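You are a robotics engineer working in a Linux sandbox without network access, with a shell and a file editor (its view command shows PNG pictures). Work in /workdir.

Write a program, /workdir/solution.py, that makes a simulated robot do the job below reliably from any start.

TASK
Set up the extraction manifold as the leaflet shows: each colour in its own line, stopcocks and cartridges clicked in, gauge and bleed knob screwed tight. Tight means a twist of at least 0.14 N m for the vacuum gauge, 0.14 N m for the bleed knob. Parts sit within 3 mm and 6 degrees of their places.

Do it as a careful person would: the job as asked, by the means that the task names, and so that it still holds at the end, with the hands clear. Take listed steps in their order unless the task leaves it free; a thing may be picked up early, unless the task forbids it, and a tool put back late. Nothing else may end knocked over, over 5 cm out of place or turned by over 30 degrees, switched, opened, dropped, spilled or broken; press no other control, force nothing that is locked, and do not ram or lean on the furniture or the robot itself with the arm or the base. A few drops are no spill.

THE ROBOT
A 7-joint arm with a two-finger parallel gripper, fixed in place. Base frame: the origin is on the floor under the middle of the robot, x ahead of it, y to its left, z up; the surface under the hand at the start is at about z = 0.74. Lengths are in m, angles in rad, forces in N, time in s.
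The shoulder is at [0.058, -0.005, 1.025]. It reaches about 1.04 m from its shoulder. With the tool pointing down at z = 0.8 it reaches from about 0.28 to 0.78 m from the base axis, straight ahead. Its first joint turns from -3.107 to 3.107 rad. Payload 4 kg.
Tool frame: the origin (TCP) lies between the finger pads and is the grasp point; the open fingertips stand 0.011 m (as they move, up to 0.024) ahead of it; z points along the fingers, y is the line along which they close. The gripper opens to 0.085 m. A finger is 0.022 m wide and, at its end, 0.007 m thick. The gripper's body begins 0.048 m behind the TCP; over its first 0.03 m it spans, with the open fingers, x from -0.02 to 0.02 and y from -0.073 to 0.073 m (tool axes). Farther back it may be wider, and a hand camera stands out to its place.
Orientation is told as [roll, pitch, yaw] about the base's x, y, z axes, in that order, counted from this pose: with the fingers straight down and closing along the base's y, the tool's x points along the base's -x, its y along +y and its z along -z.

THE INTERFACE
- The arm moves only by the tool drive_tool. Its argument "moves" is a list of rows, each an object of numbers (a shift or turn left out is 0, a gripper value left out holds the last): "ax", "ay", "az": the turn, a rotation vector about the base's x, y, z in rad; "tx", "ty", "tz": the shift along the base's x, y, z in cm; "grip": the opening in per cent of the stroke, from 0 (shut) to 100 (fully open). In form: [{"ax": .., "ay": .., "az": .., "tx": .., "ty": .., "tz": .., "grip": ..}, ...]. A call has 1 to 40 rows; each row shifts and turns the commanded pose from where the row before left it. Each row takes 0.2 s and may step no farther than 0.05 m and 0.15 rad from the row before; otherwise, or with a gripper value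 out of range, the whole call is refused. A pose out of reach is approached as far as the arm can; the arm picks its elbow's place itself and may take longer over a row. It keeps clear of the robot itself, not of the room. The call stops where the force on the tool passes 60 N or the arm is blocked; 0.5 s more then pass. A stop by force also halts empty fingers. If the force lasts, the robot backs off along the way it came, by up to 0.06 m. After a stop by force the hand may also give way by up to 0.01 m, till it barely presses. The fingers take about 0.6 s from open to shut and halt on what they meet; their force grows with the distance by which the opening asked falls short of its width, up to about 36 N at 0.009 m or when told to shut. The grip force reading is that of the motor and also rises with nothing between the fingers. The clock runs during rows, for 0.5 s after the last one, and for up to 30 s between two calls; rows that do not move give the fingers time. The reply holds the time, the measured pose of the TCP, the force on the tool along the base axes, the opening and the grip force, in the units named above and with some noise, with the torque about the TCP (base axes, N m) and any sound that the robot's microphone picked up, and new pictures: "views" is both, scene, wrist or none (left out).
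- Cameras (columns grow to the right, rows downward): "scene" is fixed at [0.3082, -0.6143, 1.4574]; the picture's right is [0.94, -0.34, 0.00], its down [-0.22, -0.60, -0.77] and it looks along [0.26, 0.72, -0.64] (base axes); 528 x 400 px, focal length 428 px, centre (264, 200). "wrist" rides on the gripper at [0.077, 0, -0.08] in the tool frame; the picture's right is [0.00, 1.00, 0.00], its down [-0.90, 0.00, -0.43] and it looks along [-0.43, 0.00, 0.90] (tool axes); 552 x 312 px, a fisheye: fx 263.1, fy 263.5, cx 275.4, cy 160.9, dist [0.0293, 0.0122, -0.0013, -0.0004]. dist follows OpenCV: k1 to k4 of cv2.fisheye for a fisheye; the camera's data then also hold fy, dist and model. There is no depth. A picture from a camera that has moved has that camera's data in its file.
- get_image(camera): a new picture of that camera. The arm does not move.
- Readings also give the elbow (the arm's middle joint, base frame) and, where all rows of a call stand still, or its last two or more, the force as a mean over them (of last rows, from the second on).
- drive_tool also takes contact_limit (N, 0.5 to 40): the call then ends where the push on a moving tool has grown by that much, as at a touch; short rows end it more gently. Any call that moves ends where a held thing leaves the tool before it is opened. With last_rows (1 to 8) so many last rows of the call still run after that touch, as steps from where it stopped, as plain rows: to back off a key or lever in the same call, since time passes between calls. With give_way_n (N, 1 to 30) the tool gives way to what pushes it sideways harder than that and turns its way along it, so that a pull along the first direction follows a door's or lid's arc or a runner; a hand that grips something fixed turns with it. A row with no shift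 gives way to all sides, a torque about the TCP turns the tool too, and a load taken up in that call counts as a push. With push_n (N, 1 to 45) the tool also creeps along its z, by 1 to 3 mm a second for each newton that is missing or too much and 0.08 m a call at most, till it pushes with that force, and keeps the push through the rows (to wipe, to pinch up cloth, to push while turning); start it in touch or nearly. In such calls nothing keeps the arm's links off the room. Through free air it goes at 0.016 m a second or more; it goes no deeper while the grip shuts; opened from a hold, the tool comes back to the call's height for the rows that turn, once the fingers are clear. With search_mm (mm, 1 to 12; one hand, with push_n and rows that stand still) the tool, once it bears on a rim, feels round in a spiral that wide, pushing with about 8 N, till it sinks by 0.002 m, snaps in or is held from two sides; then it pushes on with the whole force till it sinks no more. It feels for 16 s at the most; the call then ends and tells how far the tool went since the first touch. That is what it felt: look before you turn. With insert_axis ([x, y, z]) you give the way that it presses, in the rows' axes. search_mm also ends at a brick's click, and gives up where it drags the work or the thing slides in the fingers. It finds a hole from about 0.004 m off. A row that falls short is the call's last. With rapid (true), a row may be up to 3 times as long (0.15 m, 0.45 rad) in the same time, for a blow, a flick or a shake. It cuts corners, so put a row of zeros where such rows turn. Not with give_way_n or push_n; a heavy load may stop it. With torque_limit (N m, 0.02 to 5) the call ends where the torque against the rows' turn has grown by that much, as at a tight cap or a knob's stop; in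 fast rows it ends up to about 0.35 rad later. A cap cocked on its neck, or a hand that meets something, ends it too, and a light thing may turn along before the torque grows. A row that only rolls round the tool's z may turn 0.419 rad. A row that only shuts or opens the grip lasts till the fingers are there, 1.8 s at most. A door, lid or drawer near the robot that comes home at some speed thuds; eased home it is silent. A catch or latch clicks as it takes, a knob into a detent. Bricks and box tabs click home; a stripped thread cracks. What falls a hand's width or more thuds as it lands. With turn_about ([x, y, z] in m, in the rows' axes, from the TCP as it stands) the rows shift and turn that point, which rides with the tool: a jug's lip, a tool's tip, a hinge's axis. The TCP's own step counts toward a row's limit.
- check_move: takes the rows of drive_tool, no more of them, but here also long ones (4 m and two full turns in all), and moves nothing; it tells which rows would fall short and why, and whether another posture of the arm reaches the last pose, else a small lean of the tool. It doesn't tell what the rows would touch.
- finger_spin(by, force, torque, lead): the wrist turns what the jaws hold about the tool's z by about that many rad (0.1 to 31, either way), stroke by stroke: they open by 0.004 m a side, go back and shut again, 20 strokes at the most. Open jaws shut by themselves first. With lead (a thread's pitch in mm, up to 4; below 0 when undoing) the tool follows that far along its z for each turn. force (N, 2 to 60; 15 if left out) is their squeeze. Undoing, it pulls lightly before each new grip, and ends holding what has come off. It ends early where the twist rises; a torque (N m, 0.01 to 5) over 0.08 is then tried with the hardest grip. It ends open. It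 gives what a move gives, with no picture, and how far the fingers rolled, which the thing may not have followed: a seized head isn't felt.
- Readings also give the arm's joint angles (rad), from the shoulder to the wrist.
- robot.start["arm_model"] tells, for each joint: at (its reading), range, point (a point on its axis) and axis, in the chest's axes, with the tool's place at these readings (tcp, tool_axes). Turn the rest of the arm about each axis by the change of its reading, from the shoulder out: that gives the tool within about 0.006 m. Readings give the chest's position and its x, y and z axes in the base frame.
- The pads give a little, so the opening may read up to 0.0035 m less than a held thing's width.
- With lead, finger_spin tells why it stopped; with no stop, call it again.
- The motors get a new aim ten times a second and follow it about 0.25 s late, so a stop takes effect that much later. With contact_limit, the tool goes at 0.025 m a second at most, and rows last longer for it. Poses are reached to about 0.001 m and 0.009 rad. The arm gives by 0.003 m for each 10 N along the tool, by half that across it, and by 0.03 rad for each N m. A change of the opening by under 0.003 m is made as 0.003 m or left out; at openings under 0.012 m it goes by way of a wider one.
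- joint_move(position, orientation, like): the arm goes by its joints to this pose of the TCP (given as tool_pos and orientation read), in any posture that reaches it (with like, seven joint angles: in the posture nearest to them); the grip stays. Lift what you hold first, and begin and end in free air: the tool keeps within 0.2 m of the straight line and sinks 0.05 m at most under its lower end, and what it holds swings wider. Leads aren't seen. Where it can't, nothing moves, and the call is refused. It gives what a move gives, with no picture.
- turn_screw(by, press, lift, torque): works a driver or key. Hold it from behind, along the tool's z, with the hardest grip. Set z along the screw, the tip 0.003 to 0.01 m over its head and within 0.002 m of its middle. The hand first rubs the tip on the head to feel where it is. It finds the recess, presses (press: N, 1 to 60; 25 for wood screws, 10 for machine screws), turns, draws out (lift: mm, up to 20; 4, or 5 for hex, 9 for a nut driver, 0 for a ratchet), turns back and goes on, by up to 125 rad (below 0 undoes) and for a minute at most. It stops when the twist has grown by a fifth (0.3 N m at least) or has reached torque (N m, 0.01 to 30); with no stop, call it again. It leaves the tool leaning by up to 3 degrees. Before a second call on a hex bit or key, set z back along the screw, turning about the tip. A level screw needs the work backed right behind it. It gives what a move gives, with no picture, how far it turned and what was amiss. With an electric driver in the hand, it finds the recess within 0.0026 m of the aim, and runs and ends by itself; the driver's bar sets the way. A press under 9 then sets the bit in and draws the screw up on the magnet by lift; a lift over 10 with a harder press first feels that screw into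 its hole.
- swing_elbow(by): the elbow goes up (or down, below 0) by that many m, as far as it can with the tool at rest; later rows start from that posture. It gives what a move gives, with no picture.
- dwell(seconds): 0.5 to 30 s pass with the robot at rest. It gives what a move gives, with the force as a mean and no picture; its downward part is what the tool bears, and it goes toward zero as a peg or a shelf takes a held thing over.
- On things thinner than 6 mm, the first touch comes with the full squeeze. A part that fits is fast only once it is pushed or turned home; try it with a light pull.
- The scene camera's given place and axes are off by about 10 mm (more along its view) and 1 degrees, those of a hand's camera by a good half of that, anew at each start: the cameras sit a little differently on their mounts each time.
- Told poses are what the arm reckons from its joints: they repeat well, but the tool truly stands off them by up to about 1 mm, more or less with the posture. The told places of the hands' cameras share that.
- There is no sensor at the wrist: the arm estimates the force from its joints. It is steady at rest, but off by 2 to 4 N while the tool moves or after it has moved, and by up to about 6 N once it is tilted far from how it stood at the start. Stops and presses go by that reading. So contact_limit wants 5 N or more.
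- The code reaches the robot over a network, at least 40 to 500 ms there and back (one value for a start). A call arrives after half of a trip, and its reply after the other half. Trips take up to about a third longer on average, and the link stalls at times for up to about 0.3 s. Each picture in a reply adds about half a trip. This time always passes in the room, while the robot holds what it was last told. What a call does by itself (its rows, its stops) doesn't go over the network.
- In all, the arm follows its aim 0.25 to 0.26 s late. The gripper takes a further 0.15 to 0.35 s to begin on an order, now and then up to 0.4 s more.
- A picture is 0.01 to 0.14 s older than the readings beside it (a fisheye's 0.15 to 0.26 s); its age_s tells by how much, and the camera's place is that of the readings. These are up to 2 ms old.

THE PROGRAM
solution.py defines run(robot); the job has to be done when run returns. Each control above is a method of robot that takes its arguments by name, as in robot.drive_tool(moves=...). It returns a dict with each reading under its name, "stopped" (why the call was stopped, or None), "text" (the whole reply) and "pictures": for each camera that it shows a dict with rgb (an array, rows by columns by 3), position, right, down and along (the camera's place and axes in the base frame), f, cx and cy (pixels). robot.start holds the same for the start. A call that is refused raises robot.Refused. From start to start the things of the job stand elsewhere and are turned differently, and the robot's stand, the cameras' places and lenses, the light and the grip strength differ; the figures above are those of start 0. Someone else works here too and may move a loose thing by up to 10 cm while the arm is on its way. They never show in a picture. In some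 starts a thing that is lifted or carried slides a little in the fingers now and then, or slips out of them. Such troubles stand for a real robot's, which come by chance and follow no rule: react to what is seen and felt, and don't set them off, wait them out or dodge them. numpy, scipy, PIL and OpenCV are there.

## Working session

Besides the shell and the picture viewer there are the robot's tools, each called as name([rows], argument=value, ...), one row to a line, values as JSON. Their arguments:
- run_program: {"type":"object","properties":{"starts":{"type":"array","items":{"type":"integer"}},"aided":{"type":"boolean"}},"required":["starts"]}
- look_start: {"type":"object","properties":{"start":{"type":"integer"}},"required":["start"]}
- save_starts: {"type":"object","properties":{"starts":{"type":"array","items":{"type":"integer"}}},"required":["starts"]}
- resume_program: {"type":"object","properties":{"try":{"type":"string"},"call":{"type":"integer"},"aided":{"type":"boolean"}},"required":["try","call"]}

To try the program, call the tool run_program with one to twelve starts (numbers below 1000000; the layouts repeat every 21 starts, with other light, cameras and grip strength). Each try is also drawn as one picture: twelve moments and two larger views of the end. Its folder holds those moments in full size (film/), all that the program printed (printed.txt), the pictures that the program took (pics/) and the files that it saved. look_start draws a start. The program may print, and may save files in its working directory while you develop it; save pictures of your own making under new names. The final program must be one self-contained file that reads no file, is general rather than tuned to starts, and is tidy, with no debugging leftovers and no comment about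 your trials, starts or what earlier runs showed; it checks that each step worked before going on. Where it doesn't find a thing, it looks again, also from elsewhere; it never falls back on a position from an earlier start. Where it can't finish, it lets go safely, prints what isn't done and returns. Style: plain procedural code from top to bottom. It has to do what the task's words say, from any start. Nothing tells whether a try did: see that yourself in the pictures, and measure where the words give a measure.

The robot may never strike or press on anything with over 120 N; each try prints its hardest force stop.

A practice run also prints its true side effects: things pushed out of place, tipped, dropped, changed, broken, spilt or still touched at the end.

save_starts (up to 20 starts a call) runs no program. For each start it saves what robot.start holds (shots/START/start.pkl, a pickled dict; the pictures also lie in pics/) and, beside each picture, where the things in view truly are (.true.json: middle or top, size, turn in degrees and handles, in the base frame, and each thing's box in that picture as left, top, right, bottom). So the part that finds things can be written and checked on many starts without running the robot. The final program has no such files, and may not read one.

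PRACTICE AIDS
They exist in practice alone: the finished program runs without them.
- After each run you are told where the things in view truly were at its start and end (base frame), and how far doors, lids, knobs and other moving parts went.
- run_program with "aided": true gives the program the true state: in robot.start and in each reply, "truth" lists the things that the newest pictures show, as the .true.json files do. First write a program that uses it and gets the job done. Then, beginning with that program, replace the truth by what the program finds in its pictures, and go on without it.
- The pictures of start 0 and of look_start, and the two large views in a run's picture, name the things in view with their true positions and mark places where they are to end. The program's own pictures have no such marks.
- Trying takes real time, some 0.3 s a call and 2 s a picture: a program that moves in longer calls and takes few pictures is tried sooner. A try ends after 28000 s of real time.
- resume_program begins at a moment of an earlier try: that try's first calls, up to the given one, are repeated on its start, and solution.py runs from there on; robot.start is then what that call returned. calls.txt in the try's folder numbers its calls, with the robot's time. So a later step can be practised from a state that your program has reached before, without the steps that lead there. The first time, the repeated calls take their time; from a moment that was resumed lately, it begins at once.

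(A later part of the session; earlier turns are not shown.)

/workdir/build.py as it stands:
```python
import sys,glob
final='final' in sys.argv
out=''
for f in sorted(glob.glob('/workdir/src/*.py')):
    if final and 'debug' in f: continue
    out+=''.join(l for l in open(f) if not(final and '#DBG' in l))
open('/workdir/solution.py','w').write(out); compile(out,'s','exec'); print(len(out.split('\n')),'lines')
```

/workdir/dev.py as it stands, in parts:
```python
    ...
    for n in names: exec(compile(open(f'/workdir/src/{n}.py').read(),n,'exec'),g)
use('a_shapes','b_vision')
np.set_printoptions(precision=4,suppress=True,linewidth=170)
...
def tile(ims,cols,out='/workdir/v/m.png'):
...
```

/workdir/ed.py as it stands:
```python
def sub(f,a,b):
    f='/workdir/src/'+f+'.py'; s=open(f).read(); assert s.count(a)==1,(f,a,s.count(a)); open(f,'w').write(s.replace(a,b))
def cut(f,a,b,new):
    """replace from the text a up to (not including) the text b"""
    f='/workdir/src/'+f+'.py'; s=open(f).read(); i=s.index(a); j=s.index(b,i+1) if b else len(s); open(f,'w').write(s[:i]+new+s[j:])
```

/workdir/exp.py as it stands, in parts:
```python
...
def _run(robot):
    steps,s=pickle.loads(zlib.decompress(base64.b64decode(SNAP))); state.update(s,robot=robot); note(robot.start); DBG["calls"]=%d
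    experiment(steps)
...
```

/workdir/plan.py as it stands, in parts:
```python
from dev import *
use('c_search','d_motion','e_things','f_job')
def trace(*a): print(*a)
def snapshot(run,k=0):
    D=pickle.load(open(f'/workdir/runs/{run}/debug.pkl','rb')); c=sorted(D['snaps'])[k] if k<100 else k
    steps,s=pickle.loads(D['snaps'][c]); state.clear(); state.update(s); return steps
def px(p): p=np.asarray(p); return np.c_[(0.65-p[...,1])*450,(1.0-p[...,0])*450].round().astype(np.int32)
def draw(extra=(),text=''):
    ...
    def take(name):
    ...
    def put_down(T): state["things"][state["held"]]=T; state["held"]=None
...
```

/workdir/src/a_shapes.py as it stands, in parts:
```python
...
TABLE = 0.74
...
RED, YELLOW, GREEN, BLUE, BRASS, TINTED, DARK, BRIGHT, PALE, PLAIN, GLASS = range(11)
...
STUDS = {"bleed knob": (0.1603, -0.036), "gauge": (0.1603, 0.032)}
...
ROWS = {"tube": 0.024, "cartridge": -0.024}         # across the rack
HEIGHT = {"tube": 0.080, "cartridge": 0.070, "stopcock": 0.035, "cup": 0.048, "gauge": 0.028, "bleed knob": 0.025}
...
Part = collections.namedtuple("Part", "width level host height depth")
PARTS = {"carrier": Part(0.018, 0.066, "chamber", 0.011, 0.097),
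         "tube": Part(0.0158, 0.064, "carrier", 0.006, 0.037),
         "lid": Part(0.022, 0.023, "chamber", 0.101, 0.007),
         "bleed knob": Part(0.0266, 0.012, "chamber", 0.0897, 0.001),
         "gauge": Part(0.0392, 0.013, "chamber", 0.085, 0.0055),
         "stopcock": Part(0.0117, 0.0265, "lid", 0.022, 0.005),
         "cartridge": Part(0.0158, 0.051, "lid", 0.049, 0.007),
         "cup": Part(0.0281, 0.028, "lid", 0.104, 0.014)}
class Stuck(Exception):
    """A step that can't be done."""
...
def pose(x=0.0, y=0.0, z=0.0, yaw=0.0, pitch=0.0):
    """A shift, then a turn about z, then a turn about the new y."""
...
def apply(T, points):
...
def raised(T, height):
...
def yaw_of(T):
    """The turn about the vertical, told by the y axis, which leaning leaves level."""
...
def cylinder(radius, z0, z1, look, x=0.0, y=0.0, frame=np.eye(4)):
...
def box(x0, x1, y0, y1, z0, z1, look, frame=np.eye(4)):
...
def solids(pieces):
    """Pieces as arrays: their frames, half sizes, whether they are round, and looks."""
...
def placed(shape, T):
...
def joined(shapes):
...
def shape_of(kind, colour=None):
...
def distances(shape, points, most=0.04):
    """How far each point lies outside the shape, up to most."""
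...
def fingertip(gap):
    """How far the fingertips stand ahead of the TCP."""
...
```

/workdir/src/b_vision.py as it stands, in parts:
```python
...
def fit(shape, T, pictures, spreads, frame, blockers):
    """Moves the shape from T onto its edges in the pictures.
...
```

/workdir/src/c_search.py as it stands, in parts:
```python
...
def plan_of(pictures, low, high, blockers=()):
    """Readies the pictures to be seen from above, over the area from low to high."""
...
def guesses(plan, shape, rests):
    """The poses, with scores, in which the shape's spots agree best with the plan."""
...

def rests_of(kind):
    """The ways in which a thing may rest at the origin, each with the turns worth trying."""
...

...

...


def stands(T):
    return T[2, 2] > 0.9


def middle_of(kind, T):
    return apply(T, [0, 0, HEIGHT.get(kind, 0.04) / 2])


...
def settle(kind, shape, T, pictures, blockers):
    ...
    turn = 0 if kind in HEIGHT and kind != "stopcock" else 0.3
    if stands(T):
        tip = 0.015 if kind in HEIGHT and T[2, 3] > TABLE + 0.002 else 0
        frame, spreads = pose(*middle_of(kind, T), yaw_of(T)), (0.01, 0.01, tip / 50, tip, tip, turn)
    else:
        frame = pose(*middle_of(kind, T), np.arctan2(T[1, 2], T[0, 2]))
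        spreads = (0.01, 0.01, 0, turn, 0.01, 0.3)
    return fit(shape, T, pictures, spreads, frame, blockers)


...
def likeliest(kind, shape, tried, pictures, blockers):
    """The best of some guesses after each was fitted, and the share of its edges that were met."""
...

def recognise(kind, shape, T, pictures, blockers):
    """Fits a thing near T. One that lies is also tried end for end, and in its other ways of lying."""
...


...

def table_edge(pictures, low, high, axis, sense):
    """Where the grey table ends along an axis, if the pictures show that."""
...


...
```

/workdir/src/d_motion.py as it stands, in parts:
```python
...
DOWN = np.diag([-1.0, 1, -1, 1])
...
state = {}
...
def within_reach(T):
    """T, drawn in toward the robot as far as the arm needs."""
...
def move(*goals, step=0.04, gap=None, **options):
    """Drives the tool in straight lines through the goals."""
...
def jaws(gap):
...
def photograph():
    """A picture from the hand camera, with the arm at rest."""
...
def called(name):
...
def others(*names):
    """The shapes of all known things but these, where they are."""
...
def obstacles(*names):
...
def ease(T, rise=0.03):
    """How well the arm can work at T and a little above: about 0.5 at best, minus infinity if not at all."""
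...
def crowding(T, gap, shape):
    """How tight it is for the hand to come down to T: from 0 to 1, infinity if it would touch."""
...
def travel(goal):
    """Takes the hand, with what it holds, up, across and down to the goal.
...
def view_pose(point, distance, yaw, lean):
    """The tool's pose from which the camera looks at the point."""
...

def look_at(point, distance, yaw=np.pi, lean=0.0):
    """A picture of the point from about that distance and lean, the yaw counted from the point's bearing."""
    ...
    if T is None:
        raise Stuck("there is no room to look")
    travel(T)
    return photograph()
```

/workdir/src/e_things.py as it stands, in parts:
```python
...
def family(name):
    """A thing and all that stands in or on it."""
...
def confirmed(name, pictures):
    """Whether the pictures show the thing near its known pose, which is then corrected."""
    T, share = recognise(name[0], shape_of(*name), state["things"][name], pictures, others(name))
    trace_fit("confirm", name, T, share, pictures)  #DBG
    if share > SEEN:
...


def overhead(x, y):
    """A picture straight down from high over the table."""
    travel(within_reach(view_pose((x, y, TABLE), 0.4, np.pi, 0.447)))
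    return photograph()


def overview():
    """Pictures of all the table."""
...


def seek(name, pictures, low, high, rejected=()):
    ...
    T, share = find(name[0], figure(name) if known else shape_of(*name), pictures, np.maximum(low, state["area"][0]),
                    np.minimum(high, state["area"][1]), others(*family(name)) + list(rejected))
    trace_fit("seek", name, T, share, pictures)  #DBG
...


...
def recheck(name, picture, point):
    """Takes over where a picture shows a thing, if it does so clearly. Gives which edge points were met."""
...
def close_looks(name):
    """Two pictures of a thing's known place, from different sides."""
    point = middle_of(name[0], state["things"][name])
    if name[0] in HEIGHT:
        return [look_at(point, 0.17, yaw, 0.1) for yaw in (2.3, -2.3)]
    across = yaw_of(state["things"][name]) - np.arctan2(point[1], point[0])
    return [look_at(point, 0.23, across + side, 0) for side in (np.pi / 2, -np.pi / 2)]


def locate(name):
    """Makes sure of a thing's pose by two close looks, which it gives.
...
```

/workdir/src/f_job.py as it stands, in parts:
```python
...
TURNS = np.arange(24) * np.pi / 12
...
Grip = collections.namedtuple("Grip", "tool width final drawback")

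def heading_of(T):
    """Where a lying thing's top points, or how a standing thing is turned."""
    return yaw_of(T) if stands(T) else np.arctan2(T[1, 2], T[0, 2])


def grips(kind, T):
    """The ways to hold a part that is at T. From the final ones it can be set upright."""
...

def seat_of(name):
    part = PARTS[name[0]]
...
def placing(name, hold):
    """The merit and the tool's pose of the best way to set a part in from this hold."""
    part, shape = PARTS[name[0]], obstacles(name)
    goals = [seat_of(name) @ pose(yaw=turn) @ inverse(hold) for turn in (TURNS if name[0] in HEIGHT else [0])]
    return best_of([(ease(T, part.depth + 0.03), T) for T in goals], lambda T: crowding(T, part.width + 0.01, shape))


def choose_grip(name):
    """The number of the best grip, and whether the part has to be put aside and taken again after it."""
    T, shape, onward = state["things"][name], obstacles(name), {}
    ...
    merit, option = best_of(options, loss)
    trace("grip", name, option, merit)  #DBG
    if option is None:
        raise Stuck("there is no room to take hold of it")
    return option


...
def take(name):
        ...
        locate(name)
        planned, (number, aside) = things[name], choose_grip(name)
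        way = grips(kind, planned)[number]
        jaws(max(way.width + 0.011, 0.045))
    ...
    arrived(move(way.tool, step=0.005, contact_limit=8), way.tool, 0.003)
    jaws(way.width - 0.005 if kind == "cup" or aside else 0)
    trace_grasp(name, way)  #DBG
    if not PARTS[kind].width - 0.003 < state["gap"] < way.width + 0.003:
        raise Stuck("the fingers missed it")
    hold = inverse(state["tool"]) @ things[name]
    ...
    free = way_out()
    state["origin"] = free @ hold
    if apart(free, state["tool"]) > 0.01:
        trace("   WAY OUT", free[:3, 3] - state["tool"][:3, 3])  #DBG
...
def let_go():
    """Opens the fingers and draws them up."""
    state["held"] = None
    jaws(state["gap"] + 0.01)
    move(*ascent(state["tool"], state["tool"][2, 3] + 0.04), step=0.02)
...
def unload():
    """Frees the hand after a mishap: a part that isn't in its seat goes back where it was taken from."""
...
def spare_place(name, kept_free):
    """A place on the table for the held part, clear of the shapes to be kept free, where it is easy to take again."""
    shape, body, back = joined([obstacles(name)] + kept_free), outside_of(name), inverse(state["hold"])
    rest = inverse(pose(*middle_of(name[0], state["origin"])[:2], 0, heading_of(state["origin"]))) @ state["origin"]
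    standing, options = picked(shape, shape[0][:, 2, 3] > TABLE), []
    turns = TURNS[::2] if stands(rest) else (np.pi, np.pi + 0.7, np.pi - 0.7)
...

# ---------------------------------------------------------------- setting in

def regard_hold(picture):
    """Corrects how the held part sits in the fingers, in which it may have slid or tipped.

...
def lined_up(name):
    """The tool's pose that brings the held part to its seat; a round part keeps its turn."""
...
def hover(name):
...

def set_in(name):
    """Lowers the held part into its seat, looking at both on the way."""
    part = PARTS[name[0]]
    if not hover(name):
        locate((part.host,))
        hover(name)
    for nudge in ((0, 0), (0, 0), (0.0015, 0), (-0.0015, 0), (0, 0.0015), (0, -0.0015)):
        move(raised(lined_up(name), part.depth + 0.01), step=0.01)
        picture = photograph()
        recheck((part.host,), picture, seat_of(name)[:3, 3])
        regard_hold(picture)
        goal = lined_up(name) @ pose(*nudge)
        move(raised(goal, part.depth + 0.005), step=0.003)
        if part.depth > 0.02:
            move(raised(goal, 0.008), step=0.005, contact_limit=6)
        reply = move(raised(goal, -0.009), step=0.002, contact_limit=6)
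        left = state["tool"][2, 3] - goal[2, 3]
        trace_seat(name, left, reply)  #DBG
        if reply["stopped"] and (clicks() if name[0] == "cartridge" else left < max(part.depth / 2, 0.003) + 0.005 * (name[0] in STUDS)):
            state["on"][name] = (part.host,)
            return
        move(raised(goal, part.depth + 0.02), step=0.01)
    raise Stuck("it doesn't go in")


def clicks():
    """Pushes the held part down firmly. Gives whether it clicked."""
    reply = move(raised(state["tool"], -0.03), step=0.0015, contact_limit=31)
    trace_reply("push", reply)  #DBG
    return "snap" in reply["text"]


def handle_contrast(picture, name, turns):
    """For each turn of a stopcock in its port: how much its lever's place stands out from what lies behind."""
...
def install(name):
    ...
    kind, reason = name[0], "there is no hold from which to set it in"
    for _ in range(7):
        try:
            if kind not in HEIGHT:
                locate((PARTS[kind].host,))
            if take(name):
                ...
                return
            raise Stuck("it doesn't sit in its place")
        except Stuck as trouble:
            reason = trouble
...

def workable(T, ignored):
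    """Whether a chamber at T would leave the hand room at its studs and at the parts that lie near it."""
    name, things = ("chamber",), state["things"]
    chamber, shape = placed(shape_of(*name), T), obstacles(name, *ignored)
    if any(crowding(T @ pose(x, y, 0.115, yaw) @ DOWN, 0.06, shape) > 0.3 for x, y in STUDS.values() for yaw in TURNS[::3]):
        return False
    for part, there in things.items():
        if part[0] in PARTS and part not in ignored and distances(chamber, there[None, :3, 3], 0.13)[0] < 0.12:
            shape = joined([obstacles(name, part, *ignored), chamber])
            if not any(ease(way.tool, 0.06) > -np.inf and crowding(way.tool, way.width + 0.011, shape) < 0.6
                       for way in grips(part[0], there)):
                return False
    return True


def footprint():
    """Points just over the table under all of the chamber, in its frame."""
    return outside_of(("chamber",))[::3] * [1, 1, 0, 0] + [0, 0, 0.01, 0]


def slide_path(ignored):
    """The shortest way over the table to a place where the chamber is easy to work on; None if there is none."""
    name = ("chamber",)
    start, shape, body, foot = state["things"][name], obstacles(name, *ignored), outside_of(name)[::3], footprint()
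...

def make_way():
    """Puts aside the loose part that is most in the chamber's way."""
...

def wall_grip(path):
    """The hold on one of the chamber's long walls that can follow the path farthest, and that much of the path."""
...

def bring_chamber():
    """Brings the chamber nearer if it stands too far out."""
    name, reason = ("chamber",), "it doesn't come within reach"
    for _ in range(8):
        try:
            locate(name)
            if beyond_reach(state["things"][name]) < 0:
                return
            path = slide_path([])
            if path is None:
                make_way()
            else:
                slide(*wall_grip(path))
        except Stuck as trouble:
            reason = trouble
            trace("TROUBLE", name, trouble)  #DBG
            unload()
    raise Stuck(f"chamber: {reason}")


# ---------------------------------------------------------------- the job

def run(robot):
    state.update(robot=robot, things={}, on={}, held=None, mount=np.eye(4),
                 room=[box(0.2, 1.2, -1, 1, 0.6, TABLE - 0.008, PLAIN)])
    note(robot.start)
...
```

```bash
cd /workdir && cat > e1.py <<'EOF'
from ed import *
sub('a_shapes','"cartridge": Part(0.0158, 0.051, "lid", 0.049, 0.007)','"cartridge": Part(0.0158, 0.051, "lid", 0.048, 0.008)')
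cut('c_search','def rests_of','def stands','''def rests_of(kind, fallen):
    """The ways in which a thing may rest at the origin, each with the turns worth trying."""
    def turns(count):
        return np.arange(count) * 2 * np.pi / count

    def lying(height, roll=0.0, pitch=np.pi / 2):
        return pose(z=TABLE + height, pitch=pitch) @ pose(z=-HEIGHT[kind] / 2, yaw=roll), turns(16)

    upright, upturned = (pose(z=TABLE), [0]), (pose(z=TABLE + HEIGHT.get(kind, 0), pitch=np.pi), [0])
    if kind == "stopcock":
        return [lying(0.007, roll) for roll in (0.33, -0.6, -1.57, -2.54, -3.47)] + [(pose(z=TABLE + 0.0125), turns(8))]
    if kind == "cup":
        return [upright, (pose(z=TABLE + 0.006), [0]), lying(0.0142), lying(0.0142, pitch=1.134)] + [upturned] * fallen
    if kind == "gauge":
        return [upright] + [lying(0.0199), lying(0.0166, pitch=0.888), upturned] * fallen
    if kind == "bleed knob":
        return [upright] + [lying(0.0135), lying(0.0128, pitch=1.317), upturned] * fallen
    if kind in ROWS:
        return [lying(0.008)]
    return [(pose(z=TABLE), np.linspace(-0.1, 0.1, 7) if kind in ("leaflet", "apparatus") else turns(120))]


''')
cut('c_search','def recognise','def table_edge','''def recognise(kind, shape, T, pictures, blockers, fallen):
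    """Fits a thing near T.

    One that lies is also tried end for end and in its other ways of lying, one that has fallen in all ways.
    """
    tried, (x, y, _) = [(0, T)], middle_of(kind, T)
    for rest, turns in rests_of(kind, fallen):
        if fallen and kind in HEIGHT:
            tried += [(0, pose(x, y, yaw=turn) @ rest) for turn in turns]
        elif not stands(T) and not stands(rest):
            tried += [(0, pose(x, y, yaw=heading_of(T) + flip) @ rest) for flip in (0, np.pi)]
    return likeliest(kind, shape, tried, pictures, blockers)


def find(kind, shape, pictures, low, high, blockers, fallen):
    """The likeliest pose of a thing in an area, and the share of its edges that show there."""
    tried = guesses(plan_of(pictures, low, high, blockers), shape, rests_of(kind, fallen))
    T, share = likeliest(kind, shape, tried, pictures, blockers)
    return (T, share) if T is None else recognise(kind, shape, T, pictures, blockers, fallen)


''')
sub('c_search','''def middle_of(kind, T):''','''def heading_of(T):
    """Where a lying thing's top points, or how a standing thing is turned."""
    return yaw_of(T) if stands(T) else np.arctan2(T[1, 2], T[0, 2])


def middle_of(kind, T):''')
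cut('c_search','    if stands(T):\n        tip =','    return fit(shape, T, pictures, spreads, frame, blockers)','''    tip = 0.015 if kind in HEIGHT and T[2, 3] > TABLE + 0.002 else 0
    spreads = (0.01, 0.01, tip / 50, tip, tip, turn) if stands(T) else (0.01, 0.01, 0, turn, 0.01, 0.3)
    frame = pose(*middle_of(kind, T), heading_of(T))
''')
sub('e_things','state["things"][name], pictures, others(name))\n    trace_fit("confirm"','state["things"][name], pictures, others(name), name in state["fallen"])\n    trace_fit("confirm"')
sub('e_things','others(*family(name)) + list(rejected))','others(*family(name)) + list(rejected), name in state["fallen"])')
sub('d_motion','''            state["held"] = None
            raise''','''            state["fallen"].add(state["held"])
            state["held"] = None
            raise''')
sub('f_job','on={}, held=None,','on={}, fallen=set(), held=None,')
# looking
cut('e_things','def overhead','def overview','')
sub('d_motion','''def look_at(point''','''def overhead(x, y):
    """A picture straight down from high over the table."""
    travel(within_reach(view_pose((x, y, TABLE), 0.4, np.pi, 0.447)))
    return photograph()


def look_at(point''')
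sub('d_motion','''        raise Stuck("there is no room to look")
''','''        return overhead(*point[:2])
''')
cut('f_job','def heading_of','def seat_of','''def tilt_of(T):
    return np.arccos(np.clip(T[2, 2], -1, 1))


def to_be_righted(kind, T):
    """Whether a part has to be turned toward upright on the table before it can be set in."""
    return kind in STUDS or T[2, 2] < -0.5


def grips(kind, T):
    """The ways to hold a part that is at T. From the final ones it can be set upright."""
    part = PARTS[kind]
    if stands(T):
        return [Grip(pose(*apply(T, [0, 0, part.level + 0.009 * lean * (kind == "lid")]), yaw, lean)
                     @ DOWN @ pose(z=-fingertip(part.width)), part.width, True, 0)
                for lean in (0, 0.15, 0.3, 0.45, 0.6) for yaw in TURNS]

    def skimming(level, width, turn, lean, final, drawback):
        """The pads' lowest corners lie under this level of the part and clear the table."""
        x, y, z = apply(T, [0, 0, level])
        corner = pose(x, y, max(z - 0.011, TABLE + 0.0012), heading_of(T) + turn, lean)
        return Grip(corner @ DOWN @ pose(np.copysign(0.011, lean), 0, -fingertip(width)), width, final, drawback)

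    hub, middle = 0.0335 if kind == "stopcock" else max(part.level + 0.003, 0.0195), HEIGHT[kind] / 2
    if to_be_righted(kind, T):
        lean = min(max(tilt_of(T) / 2, tilt_of(T) - 0.6), 0.96)
        ways = [skimming(hub, part.width, turn, lean, True, 0) for turn in (TURNS if T[2, 2] < -0.5 else [0])]
        return ways + [skimming(hub + 0.011, part.width, 0, 0, False, 1.5), skimming(hub - 0.011, part.width, np.pi, 0, False, 1.5)]
    ways = [skimming(hub, part.width, 0, 0.785, True, 0), skimming(hub - 0.0024, part.width, 0, 0.96, True, 0.1),
            skimming(hub + 0.013, part.width, 0, 0, False, 0), skimming(hub - 0.009, part.width, np.pi, 0, False, 0)]
    for side, lean in itertools.product((1, -1), (0, 0.4, -0.4, 0.785, -0.785)):
        offset = side * np.copysign(0.011, lean) * (1 - abs(lean) / 0.785)
        ways.append(skimming(middle + offset, max(part.width, 0.0205), (1 - side) * np.pi / 2, lean, False, 0.4))
        if kind == "stopcock":
            way = skimming(middle, HEIGHT[kind], side * np.pi / 2, lean, False, 0.6)
            ways.append(way._replace(tool=pose(*apply(pose(yaw=heading_of(T) + np.pi / 2), [offset, 0, 0])) @ way.tool))
    return ways


''')
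sub('f_job','''    part, shape = PARTS[name[0]], obstacles(name)
    goals =''','''    part, shape = PARTS[name[0]], obstacles(name)
    if name[0] in STUDS and hold[2, 2] > -0.998:
        return -np.inf, None
    goals =''')
sub('f_job','''    """The number of the best grip, and whether the part has to be put aside and taken again after it."""''','''    """The number of the best grip and whether the part has to be put aside after it; None if there is no room."""''')
sub('f_job','''    if option is None:
        raise Stuck("there is no room to take hold of it")
    return option
''','''    return option
''')
sub('f_job','''        planned, (number, aside) = things[name], choose_grip(name)
''','''        planned, choice = things[name], choose_grip(name)
        if choice is None:
            raise Stuck("there is no room to take hold of it")
        number, aside = choice
''')
sub('f_job','''    jaws(way.width - 0.005 if kind == "cup" or aside else 0)
''','''    jaws(way.width - 0.005 if kind == "cup" or aside else 0)
    if PARTS[kind].width < state["gap"] < way.width - 0.004:
        jaws(PARTS[kind].width - 0.005)
''')
sub('f_job','''    state["origin"] = free @ hold
''','''    righting = min(tilt_of(things[name]), np.pi / 2) if way.final and to_be_righted(kind, things[name]) else 0
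    state.update(origin=free @ hold, rest=free @ pose(pitch=-righting) @ hold)
''')
sub('f_job','''    rest = inverse(pose(*middle_of(name[0], state["origin"])[:2], 0, heading_of(state["origin"]))) @ state["origin"]
''','''    rest = state["rest"]
    rest = inverse(pose(*middle_of(name[0], rest)[:2], apply(rest, body[:, :3])[:, 2].min() - TABLE, heading_of(rest))) @ rest
''')
sub('f_job','''

# ---------------------------------------------------------------- setting in
''','''

def loose_parts():
    return [name for name in state["things"] if name[0] in PARTS and name not in state["on"]]


def make_room(name):
    """Puts aside the nearest loose part that hems a part in."""
    things, point = state["things"], middle_of(name[0], state["things"][name])
    near = [(distances(placed(shape_of(*other), things[other]), point[None], 0.2)[0], other)
            for other in loose_parts() if other != name]
    for distance, other in sorted(near):
        if distance < 0.1 and choose_grip(other) is not None:
            trace("make room", other)  #DBG
            take(other)
            return put_down(spare_place(other, [solids([cylinder(0.1, TABLE, TABLE + 0.1, PLAIN, *point[:2])])]))


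# ---------------------------------------------------------------- setting in
''')
cut('f_job','def set_in','def clicks','''def set_in(name):
    """Lowers the held part into its seat, looking at both on the way.

    Where it meets the rim, it is tried a little nearer or farther, which the pictures tell least well.
    """
    part = PARTS[name[0]]
    if not hover(name):
        locate((part.host,))
        hover(name)
    nudges = [(along, 0) for along in (0, 1, -1, 2, -2, 3, -3)] + list(itertools.product((0.5, -0.5, 1.5, -1.5), (0.8, -0.8)))
    for along, across in nudges:
        move(raised(lined_up(name), part.depth + 0.01), step=0.01)
        picture = photograph()
        recheck((part.host,), picture, seat_of(name)[:3, 3])
        regard_hold(picture)
        goal = pose(*apply(pose(yaw=yaw_of(state["tool"])), [0.0013 * along, 0.0013 * across, 0])) @ lined_up(name)
        move(raised(goal, part.depth + 0.005), step=0.003)
        if part.depth > 0.02:
            move(raised(goal, 0.008), step=0.005, contact_limit=6)
        reply = move(raised(goal, -0.009), step=0.002, contact_limit=6)
        left = state["tool"][2, 3] - goal[2, 3]
        trace_seat(name, left, reply)  #DBG
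        allowed = max(part.depth / 2, 0.003) + 0.005 * (name[0] in STUDS)
        if reply["stopped"] and (click_cartridge(name) if name[0] == "cartridge" else left < allowed):
            state["on"][name] = (part.host,)
            return
        move(raised(goal, part.depth + 0.02), step=0.01)
    raise Stuck("it doesn't go in")


''')
sub('f_job','''def handle_contrast(''','''def click_cartridge(name):
    """Pushes the held cartridge home. Gives whether it is in, rather than on the stopcock's rim.

    If it goes in but slides in the fingers before it clicks, the shut fingers press on its top.
    """
    seat = seat_of(name)
    if not clicks():
        regard_hold(photograph())
        if state["things"][name][2, 3] > seat[2, 3] + 0.0035:
            return False
        let_go()
        jaws(0)
        top = pose(*apply(seat, [0, 0, HEIGHT["cartridge"] + 0.014])) @ pose(*-state["tool"][:3, 3]) @ state["tool"]
        move(top @ pose(z=-fingertip(0)))
        if not clicks():
            print(f"The {called(name)} is pressed in, but no click was heard.")
    state["held"], state["things"][name] = None, seat
    return True


def handle_contrast(''')
sub('f_job','''    for _ in range(7):
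        try:
            if kind not in HEIGHT:
''','''    for attempt in range(9):
        try:
            if attempt and choose_grip(name) is None:
                make_room(name)
            if kind not in HEIGHT:
''')
sub('f_job','''            raise Stuck("it doesn't sit in its place")
''','''            state["fallen"].add(name)
            raise Stuck("it doesn't sit in its place")
''')
cut('f_job','def workable','def footprint','''def workable(T, ignored):
    """Whether a chamber at T, once built up, would leave the hand room at its studs and at the parts near it."""
    name, things = ("chamber",), state["things"]
    shape = obstacles(name, *ignored)
    if any(crowding(T @ pose(x, y, 0.115, yaw) @ DOWN, 0.06, shape) > 0.3 for x, y in STUDS.values() for yaw in TURNS[::3]):
        return False

    def roomy(part, shape, most):
        return any(ease(way.tool, 0.06) > -np.inf and crowding(way.tool, way.width + 0.011, shape) < most
                   for way in grips(part[0], things[part]))

    for part in [part for part in things if part[0] in PARTS and part not in ignored]:
        top = {"stopcock": 0.16, "cartridge": 0.22, "cup": 0.255}.get(part[0], 0.12)
        built = placed(joined([shape_of(*name), solids([box(-.112, .112, -.048, .048, .101, .12, PLAIN), box(
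            -.087, .087, -.015, .015, .11, top, PLAIN), box(.14, .18, -.05, .052, .08, .11, PLAIN)])]), T)
        if distances(built, things[part][None, :3, 3], 0.13)[0] < 0.12:
            shape = obstacles(name, part, *ignored)
            if any(not roomy(part, joined([shape, built]), most) and roomy(part, shape, most) for most in (0.6, 1)):
                return False
    return True


''')
cut('f_job','def make_way','def wall_grip','''def make_way(path):
    """Puts aside the loose part that is most in the chamber's way."""
    swept = np.concatenate([apply(T, footprint()[:, :3]) for T in path[1:] or path])
    name = min(loose_parts(), key=lambda name: distances(placed(shape_of(*name), state["things"][name]), swept, 0.1).min())
    trace("make way", name, len(path), path[-1][:2, 3], yaw_of(path[-1]))  #DBG
    take(name)
    put_down(spare_place(name, [placed(solids([box(-0.125, 0.19, -0.065, 0.08, 0, 0.11, PLAIN)]), T) for T in path]))


''')
cut('f_job','def bring_chamber','# ---------------------------------------------------------------- the job','''def bring_chamber():
    """Slides the chamber to a better place if it stands too far out or shuts a part in."""
    name, reason = ("chamber",), "it doesn't come within reach"
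    for _ in range(8):
        try:
            locate(name)
            if beyond_reach(state["things"][name]) < 0 and workable(state["things"][name], []):
                return
            path = slide_path([])
            if path is not None:
                slide(*wall_grip(path))
                continue
            path = slide_path(loose_parts())
            if path is None:
                break
            make_way(path)
        except Stuck as trouble:
            reason = trouble
            trace("TROUBLE", name, trouble)  #DBG
            unload()
    if beyond_reach(state["things"][name]) > 0.03:
        raise Stuck(f"chamber: {reason}")


''')
EOF
python3 e1.py && python3 build.py && sed -i 's/state.clear(); state.update(s); return steps/state.clear(); state.update(fallen=set()); state.update(s); return steps/' plan.py && sed -i 's/state.update(s,robot=robot)/state.update(fallen=set()); state.update(s,robot=robot)/' exp.py && cat > t30.py <<'EOF'
from plan import *
ims=[]
for r in sys.argv[1:]:
    snapshot(r); T=state['things']['chamber',]; t0=time.time(); w=workable(T,[])
    print(r,'beyond %.3f'%beyond_reach(T),w,'%.1f'%(time.time()-t0))
    if not w and beyond_reach(T)<0:
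        p=slide_path([]); print('  path',p and len(p),time.time()-t0)
        if p is None: p=slide_path(loose_parts()); print('  path2',p and len(p),time.time()-t0)
        if p: ims.append(draw([(placed(shape_of('chamber'),p[-1]),(0,0,255))],r)); print(len(wall_grip(p)[1]))
tile(ims,2)
EOF
python3 t30.py 027_start10 027_start17 027_start9 027_start5 027_start19 024_start1 024_start2 024_start4 022_start12
```

```text
1752 lines
027_start10 beyond -0.101 False 0.0
  path None 0.33201003074645996
  path2 1 0.3705403804779053Traceback (most recent call last):
  File "/workdir/t30.py", line 9, in <module>
    if p: ims.append(draw([(placed(shape_of('chamber'),p[-1]),(0,0,255))],r)); print(len(wall_grip(p)[1]))
                                                                                         ~~~~~~~~~^^^
  File "f_job", line 530, in wall_grip
dev.Stuck: there is no room to take hold of it
```

```bash
cd /workdir && cat > e1.py <<'EOF'
from ed import *
sub('f_job','''def loose_parts():
    return [name for name in state["things"] if name[0] in PARTS and name not in state["on"]]
''','''def movable_parts():
    """The parts that stand in nothing and that there is room to take."""
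    return [name for name in state["things"] if name[0] in PARTS and name not in state["on"] and choose_grip(name)]


def nearest(names, points):
    """Of these things, the one that is nearest to the points, and its distance."""
    return min(((name, distances(placed(shape_of(*name), state["things"][name]), points, 0.2).min()) for name in names),
               key=lambda entry: entry[1], default=(None, np.inf))
''')
cut('f_job','''    things, point = state["things"], middle_of(name[0], state["things"][name])
    near =''','''

# ---------------------------------------------------------------- setting in''','''    point = middle_of(name[0], state["things"][name])
    other, distance = nearest(movable_parts(), point[None])
    if distance < 0.1:
        trace("make room", other)  #DBG
        take(other)
        put_down(spare_place(other, [solids([cylinder(0.1, TABLE, TABLE + 0.1, PLAIN, *point[:2])])]))
''')
sub('f_job','''    name = min(loose_parts(), key=lambda name: distances(placed(shape_of(*name), state["things"][name]), swept, 0.1).min())
''','''    name, _ = nearest(movable_parts(), swept)
''')
sub('f_job','slide_path(loose_parts())','slide_path(movable_parts())')
sub('f_job','''    trace("grip", name, option, merit)  #DBG
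''','')
sub('f_job','''        number, aside = choice
''','''        number, aside = choice
        trace("grip", name, choice)  #DBG
''')
EOF
python3 e1.py && python3 build.py && cat > t30.py <<'EOF'
from plan import *
ims=[]
def take(name):
    way=grips(name[0],state["things"][name])[choose_grip(name)[0]]; state.update(hold=inverse(way.tool)@state["things"][name],origin=state["things"][name],rest=state["things"][name],gap=way.width,held=name)
def put_down(T): state["things"][state["held"]]=T; state["held"]=None
for r in sys.argv[1:]:
    snapshot(r); T=state['things']['chamber',]; t0=time.time(); w=workable(T,[])
    print(r,'beyond %.3f'%beyond_reach(T),w,'%.1f'%(time.time()-t0))
    if not w:
        for k in range(4):
            p=slide_path([]); print('  path',p and len(p),time.time()-t0)
            if p: break
            p=slide_path(movable_parts()); print('  path2',p and len(p),time.time()-t0)
            if p is None: break
            make_way(p)
        if p: ims.append(draw([(placed(shape_of('chamber'),p[-1]),(0,0,255))],r)); print(len(p)>1 and len(wall_grip(p)[1]))
tile(ims,2)
EOF
python3 t30.py 027_start10 027_start17 027_start9 027_start5 027_start19 024_start1 024_start2 024_start4 022_start12
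```

```text
1757 lines
027_start10 beyond -0.101 False 0.0
  path None 0.3010709285736084
  path2 3 0.6727805137634277
make way ('lid',) 3 [0.5287 0.1699] -1.7102106978641514Traceback (most recent call last):
  File "/workdir/t30.py", line 15, in <module>
    make_way(p)
    ~~~~~~~~^^^
  File "f_job", line 522, in make_way
  File "f_job", line 105, in take
  File "e_things", line 87, in locate
  File "e_things", line 75, in close_looks
  File "d_motion", line 236, in look_at
  File "d_motion", line 190, in travel
NameError: name 'trace_route' is not defined
```

```bash
cd /workdir && sed -i 's/^for r in sys.argv\[1:\]:/import plan; plan.take=take; plan.put_down=put_down\nfor r in sys.argv[1:]:/' t30.py && python3 t30.py 027_start10 027_start17 027_start9 027_start5 027_start19 024_start1 024_start2 024_start4 022_start12 2>&1 | tail -30
```

```text
027_start10 beyond -0.101 False 0.0
  path None 0.3102138042449951
  path2 3 0.6815359592437744
make way ('lid',) 3 [0.5287 0.1699] -1.7102106978641514
  path 3 3.228147506713867
3
027_start17 beyond -0.084 True 0.2
027_start9 beyond -0.098 True 0.1
027_start5 beyond -0.048 True 0.1
027_start19 beyond -0.091 True 0.1
024_start1 beyond -0.032 False 0.0
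  path 2 0.14008760452270508
2
024_start2 beyond -0.056 True 0.1
024_start4 beyond -0.042 True 0.0
022_start12 beyond -0.132 False 0.0
  path 2 0.3522636890411377
2
```

```bash
cd /workdir && python3 build.py
```

```text
1757 lines
```

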